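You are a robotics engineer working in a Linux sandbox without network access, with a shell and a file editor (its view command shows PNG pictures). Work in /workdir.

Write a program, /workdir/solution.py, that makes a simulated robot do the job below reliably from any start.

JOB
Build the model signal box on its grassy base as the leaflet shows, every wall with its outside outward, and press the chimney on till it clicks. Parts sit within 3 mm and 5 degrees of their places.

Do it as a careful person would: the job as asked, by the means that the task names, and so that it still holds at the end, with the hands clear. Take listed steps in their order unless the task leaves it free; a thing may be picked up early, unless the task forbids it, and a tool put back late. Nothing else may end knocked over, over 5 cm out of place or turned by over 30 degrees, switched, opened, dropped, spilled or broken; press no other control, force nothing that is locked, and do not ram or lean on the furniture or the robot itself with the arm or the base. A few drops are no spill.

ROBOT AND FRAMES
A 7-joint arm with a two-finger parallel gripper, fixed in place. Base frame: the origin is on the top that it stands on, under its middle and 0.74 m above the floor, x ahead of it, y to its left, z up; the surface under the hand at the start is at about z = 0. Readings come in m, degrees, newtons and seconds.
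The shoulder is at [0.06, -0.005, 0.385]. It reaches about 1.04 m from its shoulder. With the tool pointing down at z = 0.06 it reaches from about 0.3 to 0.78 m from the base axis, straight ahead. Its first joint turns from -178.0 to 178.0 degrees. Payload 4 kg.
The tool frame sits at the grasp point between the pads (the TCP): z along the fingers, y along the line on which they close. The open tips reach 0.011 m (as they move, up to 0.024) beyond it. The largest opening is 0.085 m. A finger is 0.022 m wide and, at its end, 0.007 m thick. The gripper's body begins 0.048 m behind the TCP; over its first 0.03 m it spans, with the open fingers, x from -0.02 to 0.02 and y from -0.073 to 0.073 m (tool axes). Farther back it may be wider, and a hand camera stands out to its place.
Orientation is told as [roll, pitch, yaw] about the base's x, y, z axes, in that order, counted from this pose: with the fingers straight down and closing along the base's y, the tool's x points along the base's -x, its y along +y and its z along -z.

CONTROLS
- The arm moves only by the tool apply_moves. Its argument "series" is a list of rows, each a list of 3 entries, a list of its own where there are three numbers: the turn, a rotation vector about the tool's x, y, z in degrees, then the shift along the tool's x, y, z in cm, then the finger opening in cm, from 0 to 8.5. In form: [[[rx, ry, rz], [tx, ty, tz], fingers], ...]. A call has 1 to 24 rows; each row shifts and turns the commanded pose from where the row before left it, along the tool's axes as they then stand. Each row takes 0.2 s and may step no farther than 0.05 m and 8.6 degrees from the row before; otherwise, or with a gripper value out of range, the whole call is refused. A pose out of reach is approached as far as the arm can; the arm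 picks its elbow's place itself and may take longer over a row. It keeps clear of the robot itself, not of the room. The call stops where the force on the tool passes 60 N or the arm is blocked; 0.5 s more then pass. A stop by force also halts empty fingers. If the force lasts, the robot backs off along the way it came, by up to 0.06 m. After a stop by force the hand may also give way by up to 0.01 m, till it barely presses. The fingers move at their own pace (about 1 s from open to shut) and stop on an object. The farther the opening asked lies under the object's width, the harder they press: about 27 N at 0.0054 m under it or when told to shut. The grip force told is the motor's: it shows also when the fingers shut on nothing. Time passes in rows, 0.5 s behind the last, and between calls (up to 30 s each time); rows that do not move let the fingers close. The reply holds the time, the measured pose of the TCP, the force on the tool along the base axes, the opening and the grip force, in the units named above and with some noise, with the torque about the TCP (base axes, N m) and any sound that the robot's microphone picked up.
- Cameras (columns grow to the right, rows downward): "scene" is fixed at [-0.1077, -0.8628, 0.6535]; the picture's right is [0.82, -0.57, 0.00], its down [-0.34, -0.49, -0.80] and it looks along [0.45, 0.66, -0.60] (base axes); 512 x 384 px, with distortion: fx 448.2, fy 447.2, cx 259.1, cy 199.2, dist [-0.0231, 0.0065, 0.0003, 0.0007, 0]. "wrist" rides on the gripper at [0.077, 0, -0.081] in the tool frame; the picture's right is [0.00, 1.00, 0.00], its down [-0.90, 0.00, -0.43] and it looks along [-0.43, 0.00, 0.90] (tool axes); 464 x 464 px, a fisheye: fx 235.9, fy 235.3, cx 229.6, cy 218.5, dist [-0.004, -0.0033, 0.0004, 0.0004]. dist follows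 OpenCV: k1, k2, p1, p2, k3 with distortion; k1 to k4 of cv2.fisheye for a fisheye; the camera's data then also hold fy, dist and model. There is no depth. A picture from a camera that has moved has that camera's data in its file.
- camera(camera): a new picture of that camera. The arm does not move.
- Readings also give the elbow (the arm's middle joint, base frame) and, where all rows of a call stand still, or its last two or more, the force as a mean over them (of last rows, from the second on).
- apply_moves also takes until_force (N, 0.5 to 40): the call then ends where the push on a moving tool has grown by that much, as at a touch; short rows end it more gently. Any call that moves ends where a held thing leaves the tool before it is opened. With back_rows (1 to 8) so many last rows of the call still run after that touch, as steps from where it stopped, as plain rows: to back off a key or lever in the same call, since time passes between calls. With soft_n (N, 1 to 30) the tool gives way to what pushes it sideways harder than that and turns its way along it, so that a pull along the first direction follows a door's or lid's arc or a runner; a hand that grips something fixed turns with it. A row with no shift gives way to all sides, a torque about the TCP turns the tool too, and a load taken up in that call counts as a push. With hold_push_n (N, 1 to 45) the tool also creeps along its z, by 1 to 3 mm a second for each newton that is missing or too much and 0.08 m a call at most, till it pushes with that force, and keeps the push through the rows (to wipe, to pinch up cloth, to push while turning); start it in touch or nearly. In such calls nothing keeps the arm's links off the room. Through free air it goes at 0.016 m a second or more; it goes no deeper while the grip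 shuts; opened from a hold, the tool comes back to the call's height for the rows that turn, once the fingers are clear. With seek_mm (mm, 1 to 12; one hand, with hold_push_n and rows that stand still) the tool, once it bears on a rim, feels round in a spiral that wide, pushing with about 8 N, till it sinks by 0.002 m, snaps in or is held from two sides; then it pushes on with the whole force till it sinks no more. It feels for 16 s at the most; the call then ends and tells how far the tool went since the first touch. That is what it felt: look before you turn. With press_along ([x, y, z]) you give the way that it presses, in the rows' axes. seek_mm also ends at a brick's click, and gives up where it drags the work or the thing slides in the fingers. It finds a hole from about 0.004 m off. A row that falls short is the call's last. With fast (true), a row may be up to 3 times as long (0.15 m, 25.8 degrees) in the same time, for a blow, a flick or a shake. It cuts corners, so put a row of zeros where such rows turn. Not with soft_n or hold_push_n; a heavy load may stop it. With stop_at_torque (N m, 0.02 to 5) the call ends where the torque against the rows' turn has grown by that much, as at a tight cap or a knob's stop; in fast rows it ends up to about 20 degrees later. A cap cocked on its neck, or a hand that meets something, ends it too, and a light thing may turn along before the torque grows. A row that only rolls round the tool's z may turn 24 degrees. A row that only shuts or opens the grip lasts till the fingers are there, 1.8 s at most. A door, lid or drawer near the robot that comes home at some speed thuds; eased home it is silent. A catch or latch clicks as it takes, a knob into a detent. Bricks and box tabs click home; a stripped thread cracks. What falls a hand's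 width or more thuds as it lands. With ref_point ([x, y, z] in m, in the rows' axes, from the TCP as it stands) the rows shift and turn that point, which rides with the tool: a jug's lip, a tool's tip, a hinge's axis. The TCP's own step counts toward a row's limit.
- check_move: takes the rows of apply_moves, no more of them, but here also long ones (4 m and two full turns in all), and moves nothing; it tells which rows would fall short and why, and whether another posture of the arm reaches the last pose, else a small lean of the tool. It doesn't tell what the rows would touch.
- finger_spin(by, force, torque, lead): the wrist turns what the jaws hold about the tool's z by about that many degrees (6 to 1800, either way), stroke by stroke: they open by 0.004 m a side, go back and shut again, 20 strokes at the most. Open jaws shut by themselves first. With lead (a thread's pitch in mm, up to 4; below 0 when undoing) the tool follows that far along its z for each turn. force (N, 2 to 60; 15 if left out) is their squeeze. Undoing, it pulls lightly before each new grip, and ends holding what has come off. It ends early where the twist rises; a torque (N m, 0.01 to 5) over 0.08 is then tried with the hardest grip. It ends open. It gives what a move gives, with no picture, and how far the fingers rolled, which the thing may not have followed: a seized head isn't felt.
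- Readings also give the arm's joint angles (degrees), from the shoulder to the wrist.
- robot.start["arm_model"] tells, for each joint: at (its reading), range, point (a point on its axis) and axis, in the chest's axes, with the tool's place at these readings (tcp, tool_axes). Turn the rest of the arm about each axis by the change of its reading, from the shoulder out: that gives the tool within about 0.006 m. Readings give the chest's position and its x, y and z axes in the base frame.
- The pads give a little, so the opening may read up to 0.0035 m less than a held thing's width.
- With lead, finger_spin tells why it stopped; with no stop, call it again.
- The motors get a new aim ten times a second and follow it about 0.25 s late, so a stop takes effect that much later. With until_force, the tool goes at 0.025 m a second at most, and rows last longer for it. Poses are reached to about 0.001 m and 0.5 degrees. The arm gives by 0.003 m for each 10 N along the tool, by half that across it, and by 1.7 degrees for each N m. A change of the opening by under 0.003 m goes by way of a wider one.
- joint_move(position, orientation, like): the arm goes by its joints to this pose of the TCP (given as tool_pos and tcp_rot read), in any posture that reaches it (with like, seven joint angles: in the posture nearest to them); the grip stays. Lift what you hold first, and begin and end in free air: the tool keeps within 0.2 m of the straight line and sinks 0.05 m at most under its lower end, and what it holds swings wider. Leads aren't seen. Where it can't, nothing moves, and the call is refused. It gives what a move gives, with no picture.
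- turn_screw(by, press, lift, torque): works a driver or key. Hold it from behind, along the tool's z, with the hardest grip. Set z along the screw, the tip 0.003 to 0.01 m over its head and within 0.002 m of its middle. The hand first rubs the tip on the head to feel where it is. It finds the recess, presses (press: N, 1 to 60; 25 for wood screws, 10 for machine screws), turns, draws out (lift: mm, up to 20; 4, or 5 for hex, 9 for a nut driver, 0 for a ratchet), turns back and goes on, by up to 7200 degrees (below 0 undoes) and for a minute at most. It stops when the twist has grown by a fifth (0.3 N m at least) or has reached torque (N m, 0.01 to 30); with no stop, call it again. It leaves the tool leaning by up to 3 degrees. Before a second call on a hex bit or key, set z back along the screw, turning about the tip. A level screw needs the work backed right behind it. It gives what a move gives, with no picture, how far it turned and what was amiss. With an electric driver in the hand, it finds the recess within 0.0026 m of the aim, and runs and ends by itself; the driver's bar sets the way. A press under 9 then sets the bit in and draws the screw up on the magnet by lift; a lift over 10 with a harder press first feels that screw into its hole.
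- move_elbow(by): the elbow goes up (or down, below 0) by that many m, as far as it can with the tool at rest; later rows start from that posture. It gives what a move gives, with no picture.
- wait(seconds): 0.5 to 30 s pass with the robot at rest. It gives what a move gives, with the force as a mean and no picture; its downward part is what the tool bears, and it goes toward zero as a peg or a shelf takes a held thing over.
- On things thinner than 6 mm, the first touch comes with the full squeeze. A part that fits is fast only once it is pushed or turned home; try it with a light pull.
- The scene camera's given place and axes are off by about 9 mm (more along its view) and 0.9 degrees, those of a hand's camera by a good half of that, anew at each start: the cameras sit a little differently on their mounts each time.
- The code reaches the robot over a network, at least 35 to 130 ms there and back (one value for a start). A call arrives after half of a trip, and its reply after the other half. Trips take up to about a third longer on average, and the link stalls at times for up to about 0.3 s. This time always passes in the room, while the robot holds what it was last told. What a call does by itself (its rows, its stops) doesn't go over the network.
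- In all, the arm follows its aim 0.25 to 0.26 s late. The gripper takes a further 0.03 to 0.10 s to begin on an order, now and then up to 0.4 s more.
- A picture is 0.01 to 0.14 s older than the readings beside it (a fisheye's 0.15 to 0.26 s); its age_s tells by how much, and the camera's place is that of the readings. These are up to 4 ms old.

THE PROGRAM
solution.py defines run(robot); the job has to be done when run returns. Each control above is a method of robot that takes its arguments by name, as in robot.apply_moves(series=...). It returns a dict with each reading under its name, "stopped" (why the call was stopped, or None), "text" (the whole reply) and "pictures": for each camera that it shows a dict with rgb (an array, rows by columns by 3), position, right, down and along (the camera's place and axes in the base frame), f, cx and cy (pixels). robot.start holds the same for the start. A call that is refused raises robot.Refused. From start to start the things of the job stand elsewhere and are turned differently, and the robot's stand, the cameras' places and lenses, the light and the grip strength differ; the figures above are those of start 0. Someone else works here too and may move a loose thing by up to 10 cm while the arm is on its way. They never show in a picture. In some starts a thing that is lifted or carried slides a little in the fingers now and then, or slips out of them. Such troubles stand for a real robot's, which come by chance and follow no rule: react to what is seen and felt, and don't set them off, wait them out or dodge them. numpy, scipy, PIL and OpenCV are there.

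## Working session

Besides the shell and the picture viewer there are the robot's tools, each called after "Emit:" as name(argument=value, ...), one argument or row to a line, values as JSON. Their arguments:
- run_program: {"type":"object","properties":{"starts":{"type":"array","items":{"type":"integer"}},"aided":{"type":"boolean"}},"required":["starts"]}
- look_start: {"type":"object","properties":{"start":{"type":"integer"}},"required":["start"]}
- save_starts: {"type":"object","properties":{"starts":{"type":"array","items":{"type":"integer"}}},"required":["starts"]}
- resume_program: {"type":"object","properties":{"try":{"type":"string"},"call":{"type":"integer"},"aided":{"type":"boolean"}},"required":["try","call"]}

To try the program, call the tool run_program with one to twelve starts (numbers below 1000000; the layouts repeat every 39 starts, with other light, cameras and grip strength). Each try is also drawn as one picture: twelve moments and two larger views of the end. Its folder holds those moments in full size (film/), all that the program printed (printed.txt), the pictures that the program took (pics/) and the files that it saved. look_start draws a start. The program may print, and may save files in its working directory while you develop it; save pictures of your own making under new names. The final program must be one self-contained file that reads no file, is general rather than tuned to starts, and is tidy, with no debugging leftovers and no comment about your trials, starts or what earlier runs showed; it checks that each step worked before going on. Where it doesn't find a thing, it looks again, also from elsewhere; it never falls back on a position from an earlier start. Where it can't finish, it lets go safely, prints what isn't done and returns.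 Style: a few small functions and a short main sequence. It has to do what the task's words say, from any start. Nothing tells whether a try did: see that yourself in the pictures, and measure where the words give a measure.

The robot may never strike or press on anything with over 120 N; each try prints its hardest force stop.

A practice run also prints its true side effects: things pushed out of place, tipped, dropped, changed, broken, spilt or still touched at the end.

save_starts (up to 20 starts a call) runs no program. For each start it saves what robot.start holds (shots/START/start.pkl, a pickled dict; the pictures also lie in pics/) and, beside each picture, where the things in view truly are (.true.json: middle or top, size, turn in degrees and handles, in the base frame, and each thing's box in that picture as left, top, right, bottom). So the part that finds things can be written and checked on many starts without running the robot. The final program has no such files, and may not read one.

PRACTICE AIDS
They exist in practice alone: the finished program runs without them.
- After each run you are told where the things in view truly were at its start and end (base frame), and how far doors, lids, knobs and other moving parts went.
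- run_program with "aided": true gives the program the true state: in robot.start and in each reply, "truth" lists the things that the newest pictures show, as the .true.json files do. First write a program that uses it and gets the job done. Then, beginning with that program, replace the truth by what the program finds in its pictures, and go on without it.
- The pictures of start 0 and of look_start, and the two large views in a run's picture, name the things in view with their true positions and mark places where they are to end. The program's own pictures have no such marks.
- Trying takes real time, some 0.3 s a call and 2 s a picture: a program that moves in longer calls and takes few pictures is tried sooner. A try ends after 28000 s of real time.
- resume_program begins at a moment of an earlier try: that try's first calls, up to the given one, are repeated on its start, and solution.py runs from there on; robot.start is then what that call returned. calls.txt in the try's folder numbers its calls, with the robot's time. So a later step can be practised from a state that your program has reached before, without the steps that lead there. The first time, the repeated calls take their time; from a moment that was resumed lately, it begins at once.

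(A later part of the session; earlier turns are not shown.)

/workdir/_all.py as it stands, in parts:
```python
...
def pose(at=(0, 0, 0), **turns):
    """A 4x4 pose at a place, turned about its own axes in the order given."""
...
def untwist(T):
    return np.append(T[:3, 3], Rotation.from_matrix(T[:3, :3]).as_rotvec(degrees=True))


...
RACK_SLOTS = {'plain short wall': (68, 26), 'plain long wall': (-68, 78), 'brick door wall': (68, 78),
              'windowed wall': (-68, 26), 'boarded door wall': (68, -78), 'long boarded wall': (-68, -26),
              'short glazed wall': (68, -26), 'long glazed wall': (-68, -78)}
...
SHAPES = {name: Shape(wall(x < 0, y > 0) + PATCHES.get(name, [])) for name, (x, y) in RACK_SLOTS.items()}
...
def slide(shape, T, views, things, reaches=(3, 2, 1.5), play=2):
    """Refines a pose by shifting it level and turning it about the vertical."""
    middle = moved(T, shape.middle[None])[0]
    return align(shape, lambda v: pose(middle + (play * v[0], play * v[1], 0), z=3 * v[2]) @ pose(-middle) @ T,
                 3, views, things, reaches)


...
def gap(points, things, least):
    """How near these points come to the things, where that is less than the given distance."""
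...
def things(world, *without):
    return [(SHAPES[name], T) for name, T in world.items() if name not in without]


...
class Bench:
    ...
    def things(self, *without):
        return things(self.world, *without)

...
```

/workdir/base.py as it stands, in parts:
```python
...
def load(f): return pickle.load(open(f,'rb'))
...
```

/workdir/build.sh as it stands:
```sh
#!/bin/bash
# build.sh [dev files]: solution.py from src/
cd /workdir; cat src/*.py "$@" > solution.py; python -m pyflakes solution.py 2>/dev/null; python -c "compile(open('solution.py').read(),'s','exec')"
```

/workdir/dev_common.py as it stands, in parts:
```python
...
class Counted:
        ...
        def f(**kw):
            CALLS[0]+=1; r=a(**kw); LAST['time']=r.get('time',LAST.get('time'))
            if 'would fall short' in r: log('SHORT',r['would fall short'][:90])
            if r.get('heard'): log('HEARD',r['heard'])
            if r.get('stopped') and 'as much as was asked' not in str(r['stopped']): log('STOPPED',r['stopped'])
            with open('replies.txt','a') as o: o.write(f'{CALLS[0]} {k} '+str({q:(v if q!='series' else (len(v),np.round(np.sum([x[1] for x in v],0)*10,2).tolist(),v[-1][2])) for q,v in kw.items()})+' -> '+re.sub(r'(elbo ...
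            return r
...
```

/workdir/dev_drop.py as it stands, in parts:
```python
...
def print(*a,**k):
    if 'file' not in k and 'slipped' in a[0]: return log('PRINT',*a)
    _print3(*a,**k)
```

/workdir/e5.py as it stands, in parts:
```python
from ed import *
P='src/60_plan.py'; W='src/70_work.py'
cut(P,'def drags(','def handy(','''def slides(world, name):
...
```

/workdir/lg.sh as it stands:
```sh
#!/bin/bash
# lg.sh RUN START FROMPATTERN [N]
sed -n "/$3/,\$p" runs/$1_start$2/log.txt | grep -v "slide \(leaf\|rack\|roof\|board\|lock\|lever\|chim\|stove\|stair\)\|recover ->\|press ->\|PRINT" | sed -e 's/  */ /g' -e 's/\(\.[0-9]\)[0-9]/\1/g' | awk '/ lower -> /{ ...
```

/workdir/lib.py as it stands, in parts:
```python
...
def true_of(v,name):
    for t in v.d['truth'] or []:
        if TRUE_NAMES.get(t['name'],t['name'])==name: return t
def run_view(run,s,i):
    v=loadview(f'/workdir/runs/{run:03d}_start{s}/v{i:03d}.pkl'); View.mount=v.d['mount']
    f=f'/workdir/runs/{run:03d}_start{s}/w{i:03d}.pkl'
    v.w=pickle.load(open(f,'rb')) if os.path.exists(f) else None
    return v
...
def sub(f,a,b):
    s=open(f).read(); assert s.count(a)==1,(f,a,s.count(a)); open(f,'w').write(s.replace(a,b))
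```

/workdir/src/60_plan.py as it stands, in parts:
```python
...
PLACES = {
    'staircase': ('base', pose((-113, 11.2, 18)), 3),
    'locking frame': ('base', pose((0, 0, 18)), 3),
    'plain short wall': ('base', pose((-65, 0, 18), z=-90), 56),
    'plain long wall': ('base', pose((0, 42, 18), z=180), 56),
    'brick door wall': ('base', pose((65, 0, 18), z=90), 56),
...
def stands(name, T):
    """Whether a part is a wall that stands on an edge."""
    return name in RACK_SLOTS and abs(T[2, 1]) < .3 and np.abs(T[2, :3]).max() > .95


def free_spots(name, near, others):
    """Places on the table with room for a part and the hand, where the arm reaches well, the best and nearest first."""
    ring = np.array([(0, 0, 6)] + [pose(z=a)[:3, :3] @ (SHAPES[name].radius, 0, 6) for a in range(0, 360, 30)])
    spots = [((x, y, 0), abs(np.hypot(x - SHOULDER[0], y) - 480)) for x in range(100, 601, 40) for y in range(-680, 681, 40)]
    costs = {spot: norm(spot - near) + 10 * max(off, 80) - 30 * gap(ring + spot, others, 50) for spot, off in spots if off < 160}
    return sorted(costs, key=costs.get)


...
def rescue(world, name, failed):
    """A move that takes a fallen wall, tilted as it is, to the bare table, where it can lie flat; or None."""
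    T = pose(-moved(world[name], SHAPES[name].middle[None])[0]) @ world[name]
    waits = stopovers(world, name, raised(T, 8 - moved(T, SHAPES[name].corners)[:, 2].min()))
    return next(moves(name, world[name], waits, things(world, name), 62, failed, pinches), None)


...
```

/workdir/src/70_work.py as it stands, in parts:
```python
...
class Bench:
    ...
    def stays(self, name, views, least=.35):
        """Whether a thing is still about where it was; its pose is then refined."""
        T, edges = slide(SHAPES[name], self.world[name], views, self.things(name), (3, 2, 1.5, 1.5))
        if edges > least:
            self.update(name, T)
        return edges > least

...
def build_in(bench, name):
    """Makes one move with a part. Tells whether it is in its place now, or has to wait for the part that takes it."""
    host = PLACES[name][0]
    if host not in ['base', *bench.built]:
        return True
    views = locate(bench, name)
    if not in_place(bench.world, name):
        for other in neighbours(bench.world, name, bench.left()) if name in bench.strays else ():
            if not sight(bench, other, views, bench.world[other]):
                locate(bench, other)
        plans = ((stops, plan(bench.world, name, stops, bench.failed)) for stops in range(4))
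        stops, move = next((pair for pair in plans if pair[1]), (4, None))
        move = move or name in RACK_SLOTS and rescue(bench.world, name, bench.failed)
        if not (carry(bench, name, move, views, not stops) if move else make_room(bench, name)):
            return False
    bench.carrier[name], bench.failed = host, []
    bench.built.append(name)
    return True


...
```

```bash
cd /workdir && cat > t.py <<'EOF'
from lib import *
for s,ids in ((54,(314,324,334,344)),(77,None)):
    if ids is None:
        ids=[int(f[-7:-4]) for f in sorted(glob.glob(f'runs/028_start{s}/v*.pkl')) if [l for l in load(f)['load'] if l[0]=='chimney']]
    for i in ids:
        v=run_view(28,s,i); w=v.d['world']; t=true_of(v,'roof'); oth=things(w,'roof')
        print(s,i,'true',np.array(t['centre'])*1000,t['yaw'],'known',untwist(w['roof'])[[0,1,2,5]])
        for nm,T0,r in [('now',w['roof'],(3,2,1.5,1.5)),('wide',w['roof'],(10,8,6,4,3,2,1.5,1.5))]+[(str(d),w['roof']@pose(d),(5,4,3,2,1.5,1.5)) for d in ((4,0,0),(-4,0,0),(0,4,0),(0,-4,0))]:
            t0=time.time(); T,e=slide(SHAPES['roof'],T0,[v],oth,r); print('   ',nm,untwist(T)[[0,1,2,5]],round(e,2),round(time.time()-t0,2))
EOF
python t.py
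```

```text
54 314 true [302.  33. 148.] -97.0 known [306.03  32.18 123.98 -96.99]
    now [306.3   32.13 123.98 -96.55] 0.55 0.06
    wide [301.95  32.58 123.98 -96.34] 0.67 0.11
    (4, 0, 0) [301.95  32.54 123.98 -96.33] 0.65 0.08
    (-4, 0, 0) [301.97  32.64 123.97 -96.34] 0.65 0.08
    (0, 4, 0) [306.87  32.08 123.99 -96.62] 0.44 0.08
    (0, -4, 0) [301.86  32.62 123.97 -96.45] 0.67 0.08
54 324 true [302.  33. 148.] -97.0 known [306.3   32.13 123.98 -96.55]
    now [307.06  32.04 123.98 -96.29] 0.52 0.05
    wide [302.44  32.62 123.98 -96.78] 0.59 0.11
    (4, 0, 0) [302.32  32.61 123.98 -96.82] 0.65 0.08
    (-4, 0, 0) [302.38  32.67 123.97 -96.84] 0.65 0.08
    (0, 4, 0) [307.3   32.02 123.99 -96.42] 0.47 0.08
    (0, -4, 0) [302.36  32.65 123.97 -96.82] 0.63 0.08
54 334 true [302.  33. 148.] -97.0 known [307.06  32.04 123.98 -96.29]
    now [307.3   31.89 123.98 -96.23] 0.48 0.05
    wide [301.75  32.64 123.98 -96.73] 0.57 0.11
    (4, 0, 0) [301.76  32.6  123.98 -96.73] 0.6 0.08
    (-4, 0, 0) [302.28  32.58 123.97 -96.26] 0.55 0.08
    (0, 4, 0) [313.22  31.23 123.99 -97.16] 0.44 0.08
    (0, -4, 0) [301.62  32.67 123.97 -96.78] 0.6 0.08
54 344 true [302.  33. 148.] -97.0 known [307.3   31.89 123.98 -96.23]
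    now [308.49  31.61 123.98 -96.58] 0.4 0.05
    wide [308.52  31.55 123.98 -96.96] 0.44 0.11
    (4, 0, 0) [309.11  31.47 123.98 -96.74] 0.41 0.08
    (-4, 0, 0) [308.86  31.6  123.97 -96.63] 0.39 0.08
    (0, 4, 0) [309.82  31.45 123.99 -96.72] 0.38 0.08
    (0, -4, 0) [302.08  32.35 123.97 -96.59] 0.71 0.08
77 281 true [ 216. -145.  148.] -95.0 known [ 215.84 -145.01  123.93  -94.98]
    now [ 215.71 -144.52  123.93  -94.84] 0.7 0.05
    wide [ 215.71 -144.53  123.93  -94.85] 0.71 0.11
    (4, 0, 0) [ 215.7  -144.58  123.93  -94.84] 0.71 0.08
    (-4, 0, 0) [ 215.74 -144.51  123.93  -94.81] 0.72 0.08
    (0, 4, 0) [ 215.75 -144.54  123.93  -94.79] 0.7 0.08
    (0, -4, 0) [ 215.67 -144.54  123.94  -94.86] 0.67 0.08
```

```bash
cd /workdir && ./lg.sh 028 61 "build_in plain long wall" 50 | cut -c1-220
```

```text
[955 v255] ===== 3 build_in plain long wall time 1890.5 cpu 933
[958 v256] plan plain long wall 0 -> Move(grasp [ -0. 0. 52.4 0. 180. 0. ] w5.0 o17.0 r17.0 lean 1/0 goal [ 287.4 -116.1 18. 0. 0. 91.9])
[962 v257] settle_wall plain long wall -> S(c3.1 e0.5 [352.6 268.9 5.9 1.1 -1.1 -86.8])
[969 v257] pick plain long wall -> None
[971 v257] SABOTAGE plain long wall [385. 150. 152.]
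[972 v257] put plain long wall True TROUBLE it has slipped
[992 v263] slide base -> ([ 245.4 -117.6 0. 0. 0. -87.9], 0.6)
[992 v263] slide floor -> ([ 265.6 -413.9 9.9 3.1 -1.6 66.4], 0.5)
[999 v265] search plain long wall -> S(c3.0 e0.5 [ 371.1 219.3 12.3 -8.7 -127.3 118.8])
[1007 v267] settle plain long wall -> S(c3.3 e0.5 [ 371.5 219.7 8.5 -8.6 -123.0 123.1 ])
[1007 v267] oriented plain long wall -> [ 371.5 219.7 8.5 -8.6 -123.0 123.1 ]
[1007 v267] plan plain long wall 0 -> None
[1007 v267] plan plain long wall 1 -> None
[1007 v267] plan plain long wall 2 -> Move(grasp [-18. -18.7 28. -90. -0. -0. ] w56.0 o68.0 r68.0 lean 0/0 goal [354. 455.7 2.5 -87.7 -23.5 23.5])
[1011 v268] judged -> S(c3.3 e0.4 [ 371.6 219.6 12.3 -9.1 -127.2 118.6])
[1021 v268] pick plain long wall TROUBLE the fingers missed it
[1041 v274] slide base -> ([ 245. -117.9 0. 0. 0. -88.0], 0.6)
[1041 v274] slide floor -> ([ 264.5 -414.1 9.9 3.1 -1.6 66.4], 0.6)
[1044 v274] unwind -> None
[1052 v276] settle plain long wall -> S(c3.2 e0.5 [365.9 168.4 8.4 -85.7 4.0 -4.1 ])
[1052 v276] oriented plain long wall -> [ 371.0 224.0 12.5 -5.7 -129.0 119.9]
[1052 v276] plan plain long wall 0 -> None
[1052 v276] plan plain long wall 1 -> None
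[1052 v276] plan plain long wall 2 -> Move(grasp [-22.1 -20.6 28. -89.6 9.4 -9.4] w56.0 o68.0 r68.0 lean 13/12 goal [124.2 466. 2.5 -80.9 -46.7 46.7])
[1056 v277] judged -> S(c3.2 e0.4 [ 370.9 224.2 12.5 -5.7 -129.0 119.9])
[1067 v277] pick plain long wall TROUBLE the fingers missed it
[1088 v283] slide base -> ([ 245.8 -117.1 0. 0. 0. -88. ], 0.6)
[1088 v283] slide floor -> ([ 265.4 -413.6 9.9 3.1 -1.7 66.2], 0.6)
[1096 v285] settle plain long wall -> S(c3.2 e0.4 [ 370.6 227.6 12.1 1.4 -130.7 122.7])
[1096 v285] oriented plain long wall -> [ 370.6 227.6 12.1 1.4 -130.7 122.7]
[1103 v287] plan plain long wall 0 -> None
[1103 v287] plan plain long wall 1 -> None
[1103 v287] plan plain long wall 2 -> Move(grasp [ -9.9 -19.8 28. 6.5 -124.1 -124.1] w56.0 o68.0 r68.0 lean 6/6 goal [ 326. 504.2 2.5 -29.5 110.4 -110.4 ])
[1108 v288] judged -> S(c3.2 e0.4 [ 371.0 228.0 12.3 0.9 -130.6 122.2])
[1115 v288] pick plain long wall TROUBLE the fingers missed it
[1135 v294] slide base -> ([ 245.6 -117.5 0. 0. 0. -87.9], 0.6)
[1135 v294] slide floor -> ([ 265.7 -413.8 9.9 3.1 -1.6 66.3], 0.5)
[1143 v296] settle plain long wall -> S(c3.1 e0.3 [ 370.5 233.8 11.8 5.1 -129.0 122.7])
[1143 v296] search plain long wall -> S(c3.2 e0.3 [371.3 175.9 8.6 -86.2 0.6 1.2])
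[1161 v302] slide base -> ([ 245.6 -117.3 0. 0. 0. -87.9], 0.6)
[1161 v302] search leaflet -> S(c1.4 e0.3 [529. 57.9 0. 0. 0. -89.3])
[1161 v302] slide floor -> ([ 265.7 -413.7 9.9 3.1 -1.7 66.0], 0.6)
[1161 v302] search plain long wall -> S(c3.1 e0.5 [ 369.9 232.1 12.1 1.6 -130.8 122.8])
[1169 v304] settle plain long wall -> S(c3.2 e0.4 [ 370.5 231.9 12.3 2.1 -131.1 122.7])
[1187 v310] slide base -> ([ 245.7 -117.5 0. 0. 0. -87.9], 0.6)
[1187 v310] slide floor -> ([ 265.5 -413.7 9.9 3.1 -1.6 66.2], 0.5)
[1187 v310] search plain long wall -> S(c2.8 e0.4 [370.1 177.0 9.4 -81.8 5.6 4.4])
[1194 v312] settle plain long wall -> S(c3.2 e0.4 [371.2 176.5 8.6 -86.2 0.6 1.1])
[1194 v312] oriented plain long wall -> [ 370.9 232.3 12.3 1.6 -130.9 122.5]
[1201 v314] plan plain long wall 0 -> None
```

```bash
cd /workdir && cp -r src src_old9 && cat > t.py <<'EOF'
from ed import *
sub('src/70_work.py','''        """Whether a thing is still about where it was; its pose is then refined."""
        T, edges = slide(SHAPES[name], self.world[name], views, self.things(name), (3, 2, 1.5, 1.5))
        if edges > least:
''','''        """Whether a thing is still about where it was; its pose is then refined. A push against it shifts it a little."""
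        T, edges = slide(SHAPES[name], self.world[name], views, self.things(name), (3, 2, 1.5, 1.5))
        for shift in (5, 0, 0), (-5, 0, 0), (0, 5, 0), (0, -5, 0):
            shifted = slide(SHAPES[name], pose(shift) @ self.world[name], views, self.things(name), (5, 4, 3, 2, 1.5, 1.5))
            T, edges = shifted if shifted[1] > max(edges + .08, .45) else (T, edges)
        if edges > least:
''')
sub('src/70_work.py','''        move = move or name in RACK_SLOTS and rescue(bench.world, name, bench.failed)
''','''        if name in RACK_SLOTS and (not move or len(bench.failed) % 3 == 2 and not stands(name, bench.world[name])):
            move = rescue(bench.world, name, bench.failed) or move
''')
sub('src/60_plan.py','''    costs = {spot: norm(spot - near) + 10 * max(off, 80) - 30 * gap(ring + spot, others, 50) for spot, off in spots if off < 160}
''','''    costs = {spot: norm(spot - near) + 10 * max(off, 80) - 30 * gap(ring + spot, others, 50) - 30 * gap(above + spot, others, 110)
             for spot, off in spots if off < 160}
''')
sub('src/60_plan.py','''    spots = [((x, y, 0), abs(''','''    above = np.array([(0, 0, 150)])
    spots = [((x, y, 0), abs(''')
EOF
python t.py; cat ed.py; cat > t.py <<'EOF'
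from lib import *
v=run_view(28,69,264); w=v.d['world']
print(free_spots('chimney',np.array([350,-390,0]),things(w,'chimney'))[:12])
# stays, old against new, on the views taken with a load
for run,s in [(25,x) for x in (1,17,34,35,36,13,16,23,28)]:
    for f in sorted(glob.glob(f'runs/{run:03d}_start{s}/v*.pkl')):
        d=load(f)
        if not d['load']: continue
        v=run_view(run,s,int(f[-7:-4])); w=d['world']; host=PLACES[d['load'][0][0]][0]
        if host not in w: continue
        T,e=slide(SHAPES[host],w[host],[v],things(w,host),(3,2,1.5,1.5)); T0,e0=T,e
        for shift in (5, 0, 0), (-5, 0, 0), (0, 5, 0), (0, -5, 0):
            sh=slide(SHAPES[host],pose(shift)@w[host],[v],things(w,host),(5,4,3,2,1.5,1.5))
            T,e=sh if sh[1]>max(e+.08,.45) else (T,e)
        if e!=e0: print(s,f[-7:-4],d['load'][0][0],host,round(e0,2),round(e,2),untwist(T0)[[0,1,5]],untwist(T)[[0,1,5]],(true_of(v,host) or {}).get('centre'))
EOF
time python t.py
```

```text
def sub(f,a,b):
    f='/workdir/'+f; s=open(f).read(); assert s.count(a)==1,(f,a,s.count(a)); open(f,'w').write(s.replace(a,b))
def cut(f,a,b,new):
    f='/workdir/'+f; s=open(f).read(); i=s.index(a); j=s.index(b,i) if b else len(s); open(f,'w').write(s[:i]+new+s[j:])
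[(500, 200, 0), (540, 200, 0), (460, 200, 0), (500, 240, 0), (540, 240, 0), (460, 240, 0), (500, 280, 0), (540, 280, 0), (460, 280, 0), (500, 320, 0), (460, 320, 0), (460, 360, 0)]
35 040 stove floor 0.6 0.7 [ 295.86 -206.54  -90.12] [ 295.62 -206.25  -89.89] [0.295, -0.206, 0.102]
16 060 floor base 0.37 0.48 [ 321.69 -142.57  -84.1 ] [ 321.15 -138.95  -84.78] [0.317, -0.107, 0.04]
real	0m58.497s
user	0m58.067s
sys	0m0.136s
```

```bash
cd /workdir && cat > t2.py <<'EOF'
from ed import *
sub('src/70_work.py','max(edges + .08, .45)','max(edges + .1, .57)')
EOF
python t2.py; sed -i 's/max(e+.08,.45)/max(e+.1,.57)/; s/for run,s in \[(25,x) for x in (1,17,34,35,36,13,16,23,28)\]/for run,s in [(24,x) for x in (1,3,8,10,17,20,21,24,31,34,35,36)]+[(25,x) for x in (15,22,30)]+[(28,77),(28,69)]/' t.py; time python t.py; ./build.sh dev_common.py
```

```text
[(500, 200, 0), (540, 200, 0), (460, 200, 0), (500, 240, 0), (540, 240, 0), (460, 240, 0), (500, 280, 0), (540, 280, 0), (460, 280, 0), (500, 320, 0), (460, 320, 0), (460, 360, 0)]
3 038 floor base 0.5 0.6 [ 343.17 -160.87  -87.21] [ 343.01 -161.17  -87.09] [0.342, -0.124, 0.04]
24 087 windowed wall base 0.51 0.64 [332.07 -83.71  84.6 ] [331.37 -88.97  84.38] [0.329, -0.119, 0.04]
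35 030 staircase base 0.6 0.7 [ 219.69 -212.58  -97.37] [ 220.2  -212.34  -97.29] [0.225, -0.177, 0.04]
35 034 staircase base 0.52 0.63 [ 220.04 -209.46  -97.2 ] [ 220.11 -208.98  -97.12] [0.225, -0.177, 0.04]
35 047 locking frame base 0.44 0.73 [ 220.93 -210.33  -97.32] [ 220.46 -214.28  -97.33] [0.225, -0.177, 0.04]
35 052 locking frame base 0.47 0.79 [ 221.07 -210.45  -97.37] [ 220.5  -214.29  -97.3 ] [0.225, -0.177, 0.04]
35 056 locking frame base 0.48 0.78 [ 220.88 -210.3   -97.37] [ 220.28 -214.39  -97.3 ] [0.225, -0.177, 0.04]
35 061 locking frame base 0.45 0.78 [ 220.74 -210.44  -97.33] [ 220.17 -214.25  -97.27] [0.225, -0.177, 0.04]
35 100 plain long wall base 0.41 0.6 [ 219.2  -214.81  -97.45] [ 219.85 -210.7   -97.35] [0.225, -0.177, 0.04]
35 116 plain long wall base 0.37 0.59 [ 219.64 -211.94  -97.49] [ 220.04 -210.75  -97.35] [0.225, -0.177, 0.04]
35 125 windowed wall base 0.41 0.63 [ 220.04 -211.84  -97.14] [ 220.04 -213.99  -97.03] [0.225, -0.177, 0.04]
35 150 floor base 0.58 0.71 [ 219.54 -211.03  -96.99] [ 218.94 -213.08  -97.32] [0.225, -0.177, 0.04]
35 151 floor base 0.31 0.65 [ 219.73 -208.58  -97.38] [ 219.08 -214.3   -97.27] [0.225, -0.177, 0.04]
35 153 floor base 0.51 0.63 [ 220.36 -208.28  -97.47] [ 219.42 -213.22  -97.6 ] [0.225, -0.177, 0.04]
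35 158 floor base 0.47 0.66 [ 220.81 -209.26  -97.46] [ 220.54 -213.08  -97.5 ] [0.224, -0.177, 0.04]
35 162 floor base 0.5 0.66 [ 220.8  -210.33  -97.4 ] [ 220.2  -213.64  -97.53] [0.224, -0.177, 0.04]
35 163 floor base 0.43 0.67 [ 219.53 -209.46  -97.48] [ 219.06 -213.39  -97.55] [0.224, -0.177, 0.04]
35 175 floor base 0.5 0.68 [ 217.01 -209.81  -97.89] [ 215.65 -210.35  -97.35] [0.224, -0.177, 0.04]
77 223 short glazed wall floor 0.48 0.64 [ 215.85 -143.05  -94.71] [ 215.48 -141.21  -94.65] [0.216, -0.144, 0.102]
real	2m0.273s
user	1m59.044s
sys	0m0.384s
```

```bash
cd /workdir && cat > t2.py <<'EOF'
from ed import *
sub('src/70_work.py','for shift in (5, 0, 0), (-5, 0, 0), (0, 5, 0), (0, -5, 0):','for shift in [(5, 0, 0), (-5, 0, 0), (0, 5, 0), (0, -5, 0)] if len(self.failed) > 1 else ():')
sub('src/70_work.py','its pose is then refined. A push against it shifts it a little."""','its pose is then refined. After a failure the fit starts from all round."""')
EOF
python t2.py; ./build.sh dev_common.py; python - <<'EOF'
print([ (l,l+117) for l in (32,38,15,22,30,6,26,31,3,24,10,20)])
EOF
```

```text
[(32, 149), (38, 155), (15, 132), (22, 139), (30, 147), (6, 123), (26, 143), (31, 148), (3, 120), (24, 141), (10, 127), (20, 137)]
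```

Emit:
run_program(
  starts=[149,155,132,139,147,123,143,148,120,141,127,137],
  aided=true,
)

```text
start 149: the program ran to its end; ended at 1185 s after 728 calls; force stops 0; side effects: none; picture: runs/029_start149/film.png
truly, at the start (base frame, m): grassy kit base middle [0.295, -0.171, 0.04], turned -92.0 degrees; windowed long brick wall middle [0.311, 0.186, 0.034], turned -90.0 degrees; plain long brick wall middle [0.363, 0.186, 0.034], turned -90.0 degrees; plain short brick wall middle [0.311, 0.05, 0.034], turned -90.0 degrees; brick door wall middle [0.363, 0.05, 0.034], turned -90.0 degrees; long glazed wall middle [0.207, 0.186, 0.031], turned -90.0 degrees; long boarded wall middle [0.259, 0.186, 0.031], turned -90.0 degrees; boarded door wall middle [0.207, 0.05, 0.031], turned -90.0 degrees; short glazed wall middle [0.259, 0.05, 0.031], turned -90.0 degrees; locking frame middle [0.273, -0.678, 0.013], turned 170.0 degrees; cabin floor middle [0.252, -0.42, 0.041], turned -90.0 degrees; lever frame middle [0.446, -0.662, 0.014], turned 16.0 degrees; round stove middle [0.167, -0.553, 0.024], turned 118.0 degrees; slate roof middle [0.393, -0.425, 0.03], turned -90.0 degrees; brick staircase middle [0.093, -0.461, 0.031], turned 119.0 degrees; brick chimney middle [0.207, -0.515, 0.024], turned 82.0 degrees
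truly, at the end (base frame, m): grassy kit base middle [0.25, -0.151, 0.04], turned -92.0 degrees; windowed long brick wall middle [0.206, -0.185, 0.046], turned -93.0 degrees; plain long brick wall middle [0.291, -0.188, 0.046], turned 88.0 degrees; brick door wall middle [0.246, -0.251, 0.046], turned -2.0 degrees; long glazed wall middle [0.206, -0.185, 0.105], turned -92.0 degrees; long boarded wall middle [0.29, -0.188, 0.105], turned 88.0 degrees; short glazed wall middle [0.246, -0.251, 0.105], turned -2.0 degrees; cabin floor middle [0.248, -0.187, 0.102], turned -92.0 degrees; round stove middle [0.265, -0.226, 0.098], turned 144.0 degrees; slate roof middle [0.249, -0.187, 0.148], turned -93.0 degrees; brick staircase middle [0.265, -0.074, 0.049], turned -93.0 degrees; brick chimney middle [0.279, -0.23, 0.167], turned 177.0 degrees; signal box leaflet middle [0.57, -0.17, 0.133], turned -90.0 degrees; fittings board middle [0.3, -0.465, 0.007], turned -90.0 degrees
base: the views of it disagree

start 155: the program ran to its end; ended at 990 s after 620 calls; force stops 0; side effects: none; picture: runs/029_start155/film.png
truly, at the start (base frame, m): grassy kit base middle [0.3, -0.132, 0.04], turned -86.0 degrees; windowed long brick wall middle [0.311, 0.236, 0.034], turned -90.0 degrees; plain long brick wall middle [0.363, 0.236, 0.034], turned -90.0 degrees; plain short brick wall middle [0.311, 0.1, 0.034], turned -90.0 degrees; brick door wall middle [0.363, 0.1, 0.034], turned -90.0 degrees; long glazed wall middle [0.207, 0.236, 0.031], turned -90.0 degrees; long boarded wall middle [0.259, 0.236, 0.031], turned -90.0 degrees; boarded door wall middle [0.207, 0.1, 0.031], turned -90.0 degrees; short glazed wall middle [0.259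, 0.1, 0.031], turned -90.0 degrees; locking frame middle [0.143, -0.538, 0.019], turned -159.0 degrees; cabin floor middle [0.252, -0.384, 0.041], turned -90.0 degrees; lever frame middle [0.222, -0.544, 0.02], turned 143.0 degrees; round stove middle [0.315, -0.6, 0.018], turned -103.0 degrees; slate roof middle [0.393, -0.388, 0.03], turned -90.0 degrees; brick staircase middle [0.074, -0.377, 0.031], turned 129.0 degrees; brick chimney middle [0.443, -0.507, 0.024], turned -166.0 degrees
truly, at the end (base frame, m): grassy kit base middle [0.3, -0.132, 0.04], turned -86.0 degrees; windowed long brick wall middle [0.261, -0.172, 0.046], turned -86.0 degrees; plain long brick wall middle [0.344, -0.166, 0.046], turned 94.0 degrees; brick door wall middle [0.307, -0.233, 0.046], turned 4.0 degrees; long glazed wall middle [0.26, -0.17, 0.105], turned -86.0 degrees; short glazed wall middle [0.307, -0.232, 0.105], turned 4.0 degrees; cabin floor middle [0.303, -0.168, 0.102], turned -86.0 degrees; slate roof middle [0.303, -0.168, 0.148], turned -87.0 degrees; brick staircase middle [0.306, -0.055, 0.049], turned -86.0 degrees; brick chimney middle [0.338, -0.208, 0.167], turned -87.0 degrees; signal box leaflet middle [0.548, -0.038, 0.133], turned -89.0 degrees; fittings board middle [0.3, -0.429, 0.007], turned -90.0 degrees

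start 132: the program ran to its end; ended at 1061 s after 655 calls; force stops 0; side effects: none; picture: runs/029_start132/film.png
truly, at the start (base frame, m): grassy kit base middle [0.313, 0.068, 0.04], turned -94.0 degrees; windowed long brick wall middle [0.311, 0.436, 0.034], turned -90.0 degrees; plain long brick wall middle [0.363, 0.436, 0.034], turned -90.0 degrees; plain short brick wall middle [0.311, 0.3, 0.034], turned -90.0 degrees; brick door wall middle [0.363, 0.3, 0.034], turned -90.0 degrees; long glazed wall middle [0.207, 0.436, 0.031], turned -90.0 degrees; long boarded wall middle [0.259, 0.436, 0.031], turned -90.0 degrees; boarded door wall middle [0.207, 0.3, 0.031], turned -90.0 degrees; short glazed wall middle [0.259, 0.3, 0.031], turned -90.0 degrees; locking frame middle [0.124, -0.29, 0.016], turned 121.0 degrees; cabin floor middle [0.273, -0.179, 0.041], turned -95.0 degrees; lever frame middle [0.229, -0.348, 0.019], turned -45.0 degrees; round stove middle [0.397, -0.337, 0.024], turned -24.0 degrees; slate roof middle [0.504, -0.229, 0.024], turned -91.0 degrees; brick staircase middle [0.382, -0.193, 0.037], turned -156.0 degrees; brick chimney middle [0.446, -0.072, 0.018], turned -89.0 degrees
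truly, at the end (base frame, m): grassy kit base middle [0.313, 0.068, 0.04], turned -94.0 degrees; windowed long brick wall middle [0.269, 0.035, 0.046], turned -94.0 degrees; plain long brick wall middle [0.353, 0.028, 0.046], turned 86.0 degrees; plain short brick wall middle [0.315, 0.097, 0.046], turned 176.0 degrees; long glazed wall middle [0.269, 0.036, 0.105], turned -95.0 degrees; boarded door wall middle [0.316, 0.097, 0.105], turned 175.0 degrees; cabin floor middle [0.31, 0.032, 0.102], turned -95.0 degrees; slate roof middle [0.311, 0.032, 0.148], turned -95.0 degrees; brick staircase middle [0.331, 0.144, 0.049], turned -94.0 degrees; brick chimney middle [0.34, -0.013, 0.167], turned -5.0 degrees; signal box leaflet middle [0.57, 0.08, 0.133], turned -90.0 degrees; fittings board middle [0.3, -0.215, 0.007], turned -90.0 degrees

start 139: the program ran to its end; ended at 966 s after 574 calls; force stops 0; side effects: none; picture: runs/029_start139/film.png
truly, at the start (base frame, m): grassy kit base middle [0.297, -0.083, 0.04], turned -86.0 degrees; windowed long brick wall middle [0.301, 0.266, 0.034], turned -87.0 degrees; plain long brick wall middle [0.352, 0.269, 0.034], turned -87.0 degrees; plain short brick wall middle [0.308, 0.13, 0.034], turned -87.0 degrees; brick door wall middle [0.36, 0.133, 0.034], turned -87.0 degrees; long glazed wall middle [0.197, 0.261, 0.031], turned -87.0 degrees; long boarded wall middle [0.249, 0.263, 0.031], turned -87.0 degrees; boarded door wall middle [0.204, 0.125, 0.031], turned -87.0 degrees; short glazed wall middle [0.256, 0.128, 0.031], turned -87.0 degrees; locking frame middle [0.151, -0.244, 0.019], turned -92.0 degrees; cabin floor middle [0.265, -0.415, 0.038], turned 66.0 degrees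; lever frame middle [0.307, -0.573, 0.014], turned 64.0 degrees; round stove middle [0.432, -0.481, 0.024], turned 77.0 degrees; slate roof middle [0.469, -0.364, 0.029], turned -175.0 degrees; brick staircase middle [0.072, -0.508, 0.031], turned -24.0 degrees; brick chimney middle [0.574, -0.495, 0.018], turned -48.0 degrees
truly, at the end (base frame, m): grassy kit base middle [0.297, -0.083, 0.04], turned -86.0 degrees; windowed long brick wall middle [0.256, -0.122, 0.046], turned -87.0 degrees; plain long brick wall middle [0.34, -0.116, 0.046], turned 94.0 degrees; brick door wall middle [0.302, -0.184, 0.046], turned 4.0 degrees; long glazed wall middle [0.257, -0.121, 0.105], turned -87.0 degrees; short glazed wall middle [0.303, -0.183, 0.105], turned 3.0 degrees; cabin floor middle [0.299, -0.118, 0.102], turned -86.0 degrees; slate roof middle [0.3, -0.117, 0.148], turned -86.0 degrees; brick staircase middle [0.303, -0.006, 0.049], turned -87.0 degrees; brick chimney middle [0.335, -0.157, 0.167], turned 4.0 degrees; signal box leaflet middle [0.526, 0.057, 0.133], turned -91.0 degrees; fittings board middle [0.3, -0.365, 0.007], turned -90.0 degrees

start 147: the program ran to its end; ended at 998 s after 609 calls; force stops 0; side effects: none; picture: runs/029_start147/film.png
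truly, at the start (base frame, m): grassy kit base middle [0.311, -0.107, 0.04], turned -92.0 degrees; windowed long brick wall middle [0.311, 0.236, 0.034], turned -90.0 degrees; plain long brick wall middle [0.363, 0.236, 0.034], turned -90.0 degrees; plain short brick wall middle [0.311, 0.1, 0.034], turned -90.0 degrees; brick door wall middle [0.363, 0.1, 0.034], turned -90.0 degrees; long glazed wall middle [0.207, 0.236, 0.031], turned -90.0 degrees; long boarded wall middle [0.259, 0.236, 0.031], turned -90.0 degrees; boarded door wall middle [0.207, 0.1, 0.031], turned -90.0 degrees; short glazed wall middle [0.259, 0.1, 0.031], turned -90.0 degrees; locking frame middle [0.091, -0.366, 0.013], turned -76.0 degrees; cabin floor middle [0.247, -0.395, 0.041], turned 85.0 degrees; lever frame middle [0.239, -0.626, 0.014], turned -32.0 degrees; round stove middle [0.456, -0.558, 0.018], turned -118.0 degrees; slate roof middle [0.393, -0.375, 0.03], turned -90.0 degrees; brick staircase middle [0.031, -0.548, 0.031], turned -47.0 degrees; brick chimney middle [0.259, -0.559, 0.018], turned 65.0 degrees
truly, at the end (base frame, m): grassy kit base middle [0.311, -0.107, 0.04], turned -92.0 degrees; windowed long brick wall middle [0.268, -0.141, 0.046], turned -92.0 degrees; brick door wall middle [0.307, -0.208, 0.046], turned -2.0 degrees; long glazed wall middle [0.268, -0.14, 0.105], turned -92.0 degrees; short glazed wall middle [0.308, -0.207, 0.105], turned -3.0 degrees; cabin floor middle [0.31, -0.142, 0.102], turned -92.0 degrees; slate roof middle [0.311, -0.142, 0.148], turned -92.0 degrees; brick chimney middle [0.341, -0.185, 0.167], turned 88.0 degrees; signal box leaflet middle [0.57, -0.12, 0.133], turned -90.0 degrees; fittings board middle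 [0.3, -0.415, 0.007], turned -90.0 degrees
locking frame: the fingers missed it

start 123: the program ran to its end; ended at 1160 s after 721 calls; force stops 0; side effects: none; picture: runs/029_start123/film.png
truly, at the start (base frame, m): grassy kit base middle [0.328, -0.126, 0.04], turned 82.0 degrees; windowed long brick wall middle [0.306, 0.235, 0.034], turned -88.0 degrees; plain long brick wall middle [0.358, 0.237, 0.034], turned -88.0 degrees; plain short brick wall middle [0.311, 0.099, 0.034], turned -88.0 degrees; brick door wall middle [0.363, 0.101, 0.034], turned -88.0 degrees; long glazed wall middle [0.203, 0.232, 0.031], turned -88.0 degrees; long boarded wall middle [0.254, 0.233, 0.031], turned -88.0 degrees; boarded door wall middle [0.207, 0.096, 0.031], turned -88.0 degrees; short glazed wall middle [0.259, 0.097, 0.031], turned -88.0 degrees; locking frame middle [0.131, -0.381, 0.017], turned 134.0 degrees; cabin floor middle [0.252, -0.37, 0.041], turned -90.0 degrees; lever frame middle [0.398, -0.564, 0.017], turned -115.0 degrees; round stove middle [0.464, -0.519, 0.018], turned -115.0 degrees; slate roof middle [0.393, -0.375, 0.03], turned -90.0 degrees; brick staircase middle [0.254, -0.519, 0.037], turned -47.0 degrees; brick chimney middle [0.255, -0.637, 0.018], turned 154.0 degrees
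truly, at the end (base frame, m): grassy kit base middle [0.328, -0.126, 0.04], turned 82.0 degrees; plain long brick wall middle [0.291, -0.084, 0.046], turned -97.0 degrees; plain short brick wall middle [0.324, -0.155, 0.046], turned -8.0 degrees; long boarded wall middle [0.291, -0.085, 0.105], turned -98.0 degrees; boarded door wall middle [0.324, -0.155, 0.105], turned -8.0 degrees; cabin floor middle [0.333, -0.091, 0.102], turned 82.0 degrees; slate roof middle [0.332, -0.09, 0.148], turned 82.0 degrees; brick staircase middle [0.306, -0.201, 0.049], turned 82.0 degrees; brick chimney middle [0.306, -0.044, 0.167], turned -97.0 degrees; signal box leaflet middle [0.57, -0.12, 0.133], turned -90.0 degrees; slotted wall board middle [0.282, 0.178, 0.008], turned -88.0 degrees

start 143: the program ran to its end; ended at 1196 s after 734 calls; force stops 0; side effects: none; picture: runs/029_start143/film.png
truly, at the start (base frame, m): grassy kit base middle [0.328, -0.123, 0.04], turned 117.0 degrees; windowed long brick wall middle [0.313, 0.235, 0.034], turned -91.0 degrees; plain long brick wall middle [0.365, 0.233, 0.034], turned -91.0 degrees; plain short brick wall middle [0.31, 0.099, 0.034], turned -91.0 degrees; brick door wall middle [0.362, 0.097, 0.034], turned -91.0 degrees; long glazed wall middle [0.209, 0.237, 0.031], turned -91.0 degrees; long boarded wall middle [0.261, 0.236, 0.031], turned -91.0 degrees; boarded door wall middle [0.206, 0.101, 0.031], turned -91.0 degrees; short glazed wall middle [0.258, 0.1, 0.031], turned -91.0 degrees; locking frame middle [0.246, -0.603, 0.013], turned 90.0 degrees; cabin floor middle [0.286, -0.401, 0.04], turned 89.0 degrees; lever frame middle [0.084, -0.432, 0.014], turned 64.0 degrees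; round stove middle [0.147, -0.557, 0.018], turned 116.0 degrees; slate roof middle [0.484, -0.56, 0.028], turned 151.0 degrees; brick staircase middle [0.13, -0.225, 0.031], turned 166.0 degrees; brick chimney middle [0.386, -0.369, 0.024], turned 64.0 degrees
truly, at the end (base frame, m): grassy kit base middle [0.328, -0.123, 0.04], turned 117.0 degrees; plain long brick wall middle [0.274, -0.111, 0.046], turned -63.0 degrees; plain short brick wall middle [0.342, -0.149, 0.046], turned 27.0 degrees; long boarded wall middle [0.274, -0.109, 0.105], turned -63.0 degrees; boarded door wall middle [0.341, -0.148, 0.105], turned 27.0 degrees; cabin floor middle [0.311, -0.091, 0.102], turned 117.0 degrees; slate roof middle [0.313, -0.09, 0.148], turned 117.0 degrees; brick staircase middle [0.353, -0.197, 0.049], turned 118.0 degrees; brick chimney middle [0.265, -0.067, 0.167], turned -153.0 degrees; signal box leaflet middle [0.568, -0.196, 0.133], turned -90.0 degrees; slotted wall board middle [0.287, 0.179, 0.008], turned -91.0 degrees
roof: there is no clear way
roof: there is no clear way
roof: there is no clear way

start 148: the program ran to its end; ended at 1142 s after 671 calls; force stops 0; side effects: none; picture: runs/029_start148/film.png
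truly, at the start (base frame, m): grassy kit base middle [0.296, 0.091, 0.04], turned 19.0 degrees; windowed long brick wall middle [0.311, 0.436, 0.034], turned -90.0 degrees; plain long brick wall middle [0.363, 0.436, 0.034], turned -90.0 degrees; plain short brick wall middle [0.311, 0.3, 0.034], turned -90.0 degrees; brick door wall middle [0.363, 0.3, 0.034], turned -90.0 degrees; long glazed wall middle [0.207, 0.436, 0.031], turned -90.0 degrees; long boarded wall middle [0.259, 0.436, 0.031], turned -90.0 degrees; boarded door wall middle [0.207, 0.3, 0.031], turned -90.0 degrees; short glazed wall middle [0.259, 0.3, 0.031], turned -90.0 degrees; locking frame middle [0.264, -0.372, 0.009], turned -16.0 degrees; cabin floor middle [0.252, -0.17, 0.041], turned -90.0 degrees; lever frame middle [0.469, -0.321, 0.018], turned 24.0 degrees; round stove middle [0.497, -0.195, 0.018], turned -29.0 degrees; slate roof middle [0.393, -0.175, 0.03], turned -90.0 degrees; brick staircase middle [0.139, -0.27, 0.037], turned 2.0 degrees; brick chimney middle [0.151, -0.219, 0.024], turned 89.0 degrees
truly, at the end (base frame, m): grassy kit base middle [0.296, 0.091, 0.04], turned 19.0 degrees; windowed long brick wall middle [0.311, 0.436, 0.034], turned -90.0 degrees; plain long brick wall middle [0.363, 0.436, 0.034], turned -90.0 degrees; plain short brick wall middle [0.311, 0.3, 0.034], turned -90.0 degrees; brick door wall middle [0.363, 0.3, 0.034], turned -90.0 degrees; long glazed wall middle [0.207, 0.436, 0.031], turned -90.0 degrees; long boarded wall middle [0.259, 0.436, 0.031], turned -90.0 degrees; boarded door wall middle [0.207, 0.3, 0.031], turned -90.0 degrees; short glazed wall middle [0.259, 0.3, 0.031], turned -90.0 degrees; cabin floor middle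 [0.252, -0.17, 0.041], turned -90.0 degrees; lever frame middle [0.469, -0.321, 0.018], turned 24.0 degrees; slate roof middle [0.393, -0.175, 0.03], turned -90.0 degrees; brick staircase middle [0.219, 0.076, 0.049], turned 19.0 degrees; brick chimney middle [0.151, -0.219, 0.024], turned 89.0 degrees; slotted wall board middle [0.285, 0.38, 0.008], turned -90.0 degrees
locking frame: it is nowhere to be seen
locking frame: it is nowhere to be seen
locking frame: it is nowhere to be seen
locking frame: it is nowhere to be seen
Stopped: dev cap
Not in place: locking frame, plain short wall, plain long wall, brick door wall, windowed wall, floor, stove, lever frame, boarded door wall, long boarded wall, short glazed wall, long glazed wall, roof, chimney

start 120: the program ran to its end; ended at 1069 s after 664 calls; force stops 0; side effects: none; picture: runs/029_start120/film.png
truly, at the start (base frame, m): grassy kit base middle [0.342, -0.124, 0.04], turned -87.0 degrees; windowed long brick wall middle [0.31, 0.238, 0.034], turned -90.0 degrees; plain long brick wall middle [0.362, 0.239, 0.034], turned -90.0 degrees; plain short brick wall middle [0.31, 0.102, 0.034], turned -90.0 degrees; brick door wall middle [0.362, 0.103, 0.034], turned -90.0 degrees; long glazed wall middle [0.206, 0.238, 0.031], turned -90.0 degrees; long boarded wall middle [0.258, 0.238, 0.031], turned -90.0 degrees; boarded door wall middle [0.206, 0.102, 0.031], turned -90.0 degrees; short glazed wall middle [0.258, 0.102, 0.031], turned -90.0 degrees; locking frame middle [0.219, -0.528, 0.019], turned 153.0 degrees; cabin floor middle [0.385, -0.58, 0.032], turned -102.0 degrees; lever frame middle [0.078, -0.429, 0.014], turned -133.0 degrees; round stove middle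 [0.209, -0.621, 0.018], turned 107.0 degrees; slate roof middle [0.393, -0.375, 0.03], turned -90.0 degrees; brick staircase middle [0.181, -0.234, 0.031], turned 95.0 degrees; brick chimney middle [0.099, -0.298, 0.018], turned 137.0 degrees
truly, at the end (base frame, m): grassy kit base middle [0.342, -0.124, 0.04], turned -87.0 degrees; windowed long brick wall middle [0.302, -0.162, 0.046], turned -87.0 degrees; brick door wall middle [0.348, -0.225, 0.046], turned 3.0 degrees; long glazed wall middle [0.302, -0.162, 0.105], turned -87.0 degrees; short glazed wall middle [0.347, -0.226, 0.105], turned 3.0 degrees; cabin floor middle [0.344, -0.161, 0.102], turned -87.0 degrees; slate roof middle [0.344, -0.161, 0.148], turned -87.0 degrees; brick chimney middle [0.378, -0.202, 0.167], turned -177.0 degrees; signal box leaflet middle [0.57, -0.12, 0.133], turned -90.0 degrees; fittings board middle [0.3, -0.415, 0.007], turned -90.0 degrees

start 141: the program ran to its end; ended at 1332 s after 845 calls; force stops 0; side effects: none; picture: runs/029_start141/film.png
truly, at the start (base frame, m): grassy kit base middle [0.329, -0.119, 0.04], turned 85.0 degrees; windowed long brick wall middle [0.311, 0.236, 0.034], turned -90.0 degrees; plain long brick wall middle [0.363, 0.236, 0.034], turned -90.0 degrees; plain short brick wall middle [0.311, 0.1, 0.034], turned -90.0 degrees; brick door wall middle [0.363, 0.1, 0.034], turned -90.0 degrees; long glazed wall middle [0.207, 0.236, 0.031], turned -90.0 degrees; long boarded wall middle [0.259, 0.236, 0.031], turned -90.0 degrees; boarded door wall middle [0.207, 0.1, 0.031], turned -90.0 degrees; short glazed wall middle [0.259, 0.1, 0.031], turned -90.0 degrees; locking frame middle [0.123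, -0.452, 0.017], turned -170.0 degrees; cabin floor middle [0.252, -0.37, 0.041], turned -90.0 degrees; lever frame middle [0.474, -0.621, 0.014], turned 85.0 degrees; round stove middle [0.474, -0.516, 0.008], turned 90.0 degrees; slate roof middle [0.381, -0.391, 0.03], turned 87.0 degrees; brick staircase middle [0.024, -0.567, 0.031], turned 29.0 degrees; brick chimney middle [0.59, -0.431, 0.018], turned -19.0 degrees
truly, at the end (base frame, m): grassy kit base middle [0.276, -0.125, 0.04], turned 85.0 degrees; plain long brick wall middle [0.236, -0.087, 0.046], turned -95.0 degrees; plain short brick wall middle [0.273, -0.155, 0.046], turned -5.0 degrees; long boarded wall middle [0.238, -0.086, 0.105], turned -95.0 degrees; boarded door wall middle [0.273, -0.154, 0.105], turned -5.0 degrees; cabin floor middle [0.279, -0.089, 0.102], turned 85.0 degrees; slate roof middle [0.279, -0.089, 0.148], turned 85.0 degrees; brick staircase middle [0.258, -0.201, 0.049], turned 85.0 degrees; brick chimney middle [0.251, -0.044, 0.167], turned 175.0 degrees; slotted wall board middle [0.286, 0.18, 0.008], turned -90.0 degrees; signal box leaflet middle [0.57, -0.12, 0.133], turned -90.0 degrees
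base: the views of it disagree
stove: the hand met something

start 127: the program ran to its end; ended at 930 s after 572 calls; force stops 0; side effects: none; picture: runs/029_start127/film.png
truly, at the start (base frame, m): grassy kit base middle [0.324, -0.209, 0.04], turned -95.0 degrees; windowed long brick wall middle [0.311, 0.136, 0.034], turned -90.0 degrees; plain long brick wall middle [0.363, 0.136, 0.034], turned -90.0 degrees; plain short brick wall middle [0.311, 0.0, 0.034], turned -90.0 degrees; brick door wall middle [0.363, 0.0, 0.034], turned -90.0 degrees; long glazed wall middle [0.207, 0.136, 0.031], turned -90.0 degrees; long boarded wall middle [0.259, 0.136, 0.031], turned -90.0 degrees; boarded door wall middle [0.207, 0.0, 0.031], turned -90.0 degrees; short glazed wall middle [0.259, 0.0, 0.031], turned -90.0 degrees; locking frame middle [0.146, -0.444, 0.019], turned 139.0 degrees; cabin floor middle [0.252, -0.47, 0.041], turned -90.0 degrees; lever frame middle [0.246, -0.707, 0.014], turned -157.0 degrees; round stove middle [0.358, -0.64, 0.024], turned -148.0 degrees; slate roof middle [0.393, -0.475, 0.03], turned -90.0 degrees; brick staircase middle [0.091, -0.558, 0.031], turned -145.0 degrees; brick chimney middle [0.269, -0.572, 0.024], turned 83.0 degrees
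truly, at the end (base frame, m): grassy kit base middle [0.324, -0.208, 0.04], turned -95.0 degrees; windowed long brick wall middle [0.279, -0.24, 0.046], turned -95.0 degrees; plain long brick wall middle [0.362, -0.248, 0.046], turned 85.0 degrees; brick door wall middle [0.315, -0.309, 0.046], turned -5.0 degrees; long glazed wall middle [0.278, -0.24, 0.105], turned -95.0 degrees; long boarded wall middle [0.363, -0.249, 0.105], turned 85.0 degrees; short glazed wall middle [0.315, -0.309, 0.105], turned -5.0 degrees; cabin floor middle [0.32, -0.244, 0.102], turned -95.0 degrees; lever frame middle [0.302, -0.235, 0.094], turned -95.0 degrees; round stove middle [0.335, -0.283, 0.098], turned -138.0 degrees; slate roof middle [0.322, -0.245, 0.148], turned -95.0 degrees; brick staircase middle [0.342, -0.133, 0.049], turned -95.0 degrees; brick chimney middle [0.35, -0.29, 0.167], turned 175.0 degrees; signal box leaflet middle [0.57, -0.22, 0.133], turned -90.0 degrees; fittings board middle [0.3, -0.515, 0.007], turned -90.0 degrees

start 137: the program ran to its end; ended at 1025 s after 588 calls; force stops 0; side effects: none; picture: runs/029_start137/film.png
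truly, at the start (base frame, m): grassy kit base middle [0.287, -0.067, 0.04], turned -79.0 degrees; windowed long brick wall middle [0.261, 0.286, 0.034], turned -90.0 degrees; plain long brick wall middle [0.313, 0.286, 0.034], turned -90.0 degrees; plain short brick wall middle [0.261, 0.15, 0.034], turned -90.0 degrees; brick door wall middle [0.313, 0.15, 0.034], turned -90.0 degrees; long glazed wall middle [0.157, 0.286, 0.031], turned -90.0 degrees; long boarded wall middle [0.209, 0.286, 0.031], turned -90.0 degrees; boarded door wall middle [0.157, 0.15, 0.031], turned -90.0 degrees; short glazed wall middle [0.209, 0.15, 0.031], turned -90.0 degrees; locking frame middle [0.049, -0.442, 0.013], turned 25.0 degrees; cabin floor middle [0.014, -0.309, 0.028], turned 102.0 degrees; lever frame middle [0.368, -0.34, 0.02], turned -133.0 degrees; round stove middle [0.283, -0.559, 0.018], turned 96.0 degrees; slate roof middle [0.408, -0.457, 0.03], turned -6.0 degrees; brick staircase middle [0.187, -0.325, 0.037], turned -141.0 degrees; brick chimney middle [0.117, -0.336, 0.024], turned -153.0 degrees
truly, at the end (base frame, m): grassy kit base middle [0.287, -0.067, 0.04], turned -79.0 degrees; windowed long brick wall middle [0.252, -0.111, 0.046], turned -79.0 degrees; plain short brick wall middle [0.281, -0.039, 0.046], turned -169.0 degrees; brick door wall middle [0.305, -0.166, 0.046], turned 11.0 degrees; long glazed wall middle [0.253, -0.111, 0.105], turned -79.0 degrees; boarded door wall middle [0.282, -0.039, 0.105], turned -169.0 degrees; cabin floor middle [0.294, -0.103, 0.102], turned -79.0 degrees; slate roof middle [0.295, -0.103, 0.148], turned -79.0 degrees; brick staircase middle [0.284, 0.01, 0.049], turned -79.0 degrees; brick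 chimney middle [0.334, -0.139, 0.167], turned -169.0 degrees; signal box leaflet middle [0.52, -0.07, 0.133], turned -90.0 degrees; fittings board middle [0.25, -0.365, 0.007], turned -90.0 degrees
```

```bash
cd /workdir; cat final_truth.py | head -40; python final_truth.py 29 149 155 132 139 147 123 143 120 141 127 137 2>&1 | cut -c1-250 | head -40
```

```text
from lib import *
def final(run,s):
    last={}
    for f in sorted(glob.glob(f'runs/{run:03d}_start{s}/v*.pkl')):
        for t in load(f)['truth'] or []: last[TRUE_NAMES.get(t['name'],t['name'])]=t
    B=true_world([last['base']])['base']; W={'base':B}; out=[]
    for n in PLACES:
        W[n]=place(W,n); c=moved(W[n],SHAPES[n].middle[None])[0]; t=last[n]; e=(np.array(t['centre'])*1000-c)@B[:3,:3]
        if norm(e)>2.2 or t['tilt']>2: out.append(f'{n} {e.round(1)} tilt {t["tilt"]}')
    print(run,s,'; '.join(out)[:400] or 'all in place')
if __name__=='__main__':
    for s in map(int,sys.argv[2:]): final(int(sys.argv[1]),s)
29 149 all in place
29 155 all in place
29 132 all in place
29 139 brick door wall [ 0.4 -2.1 -0.8] tilt 0
29 147 all in place
29 123 all in place
29 143 all in place
29 120 all in place
29 141 all in place
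29 127 all in place
29 137 all in place
```

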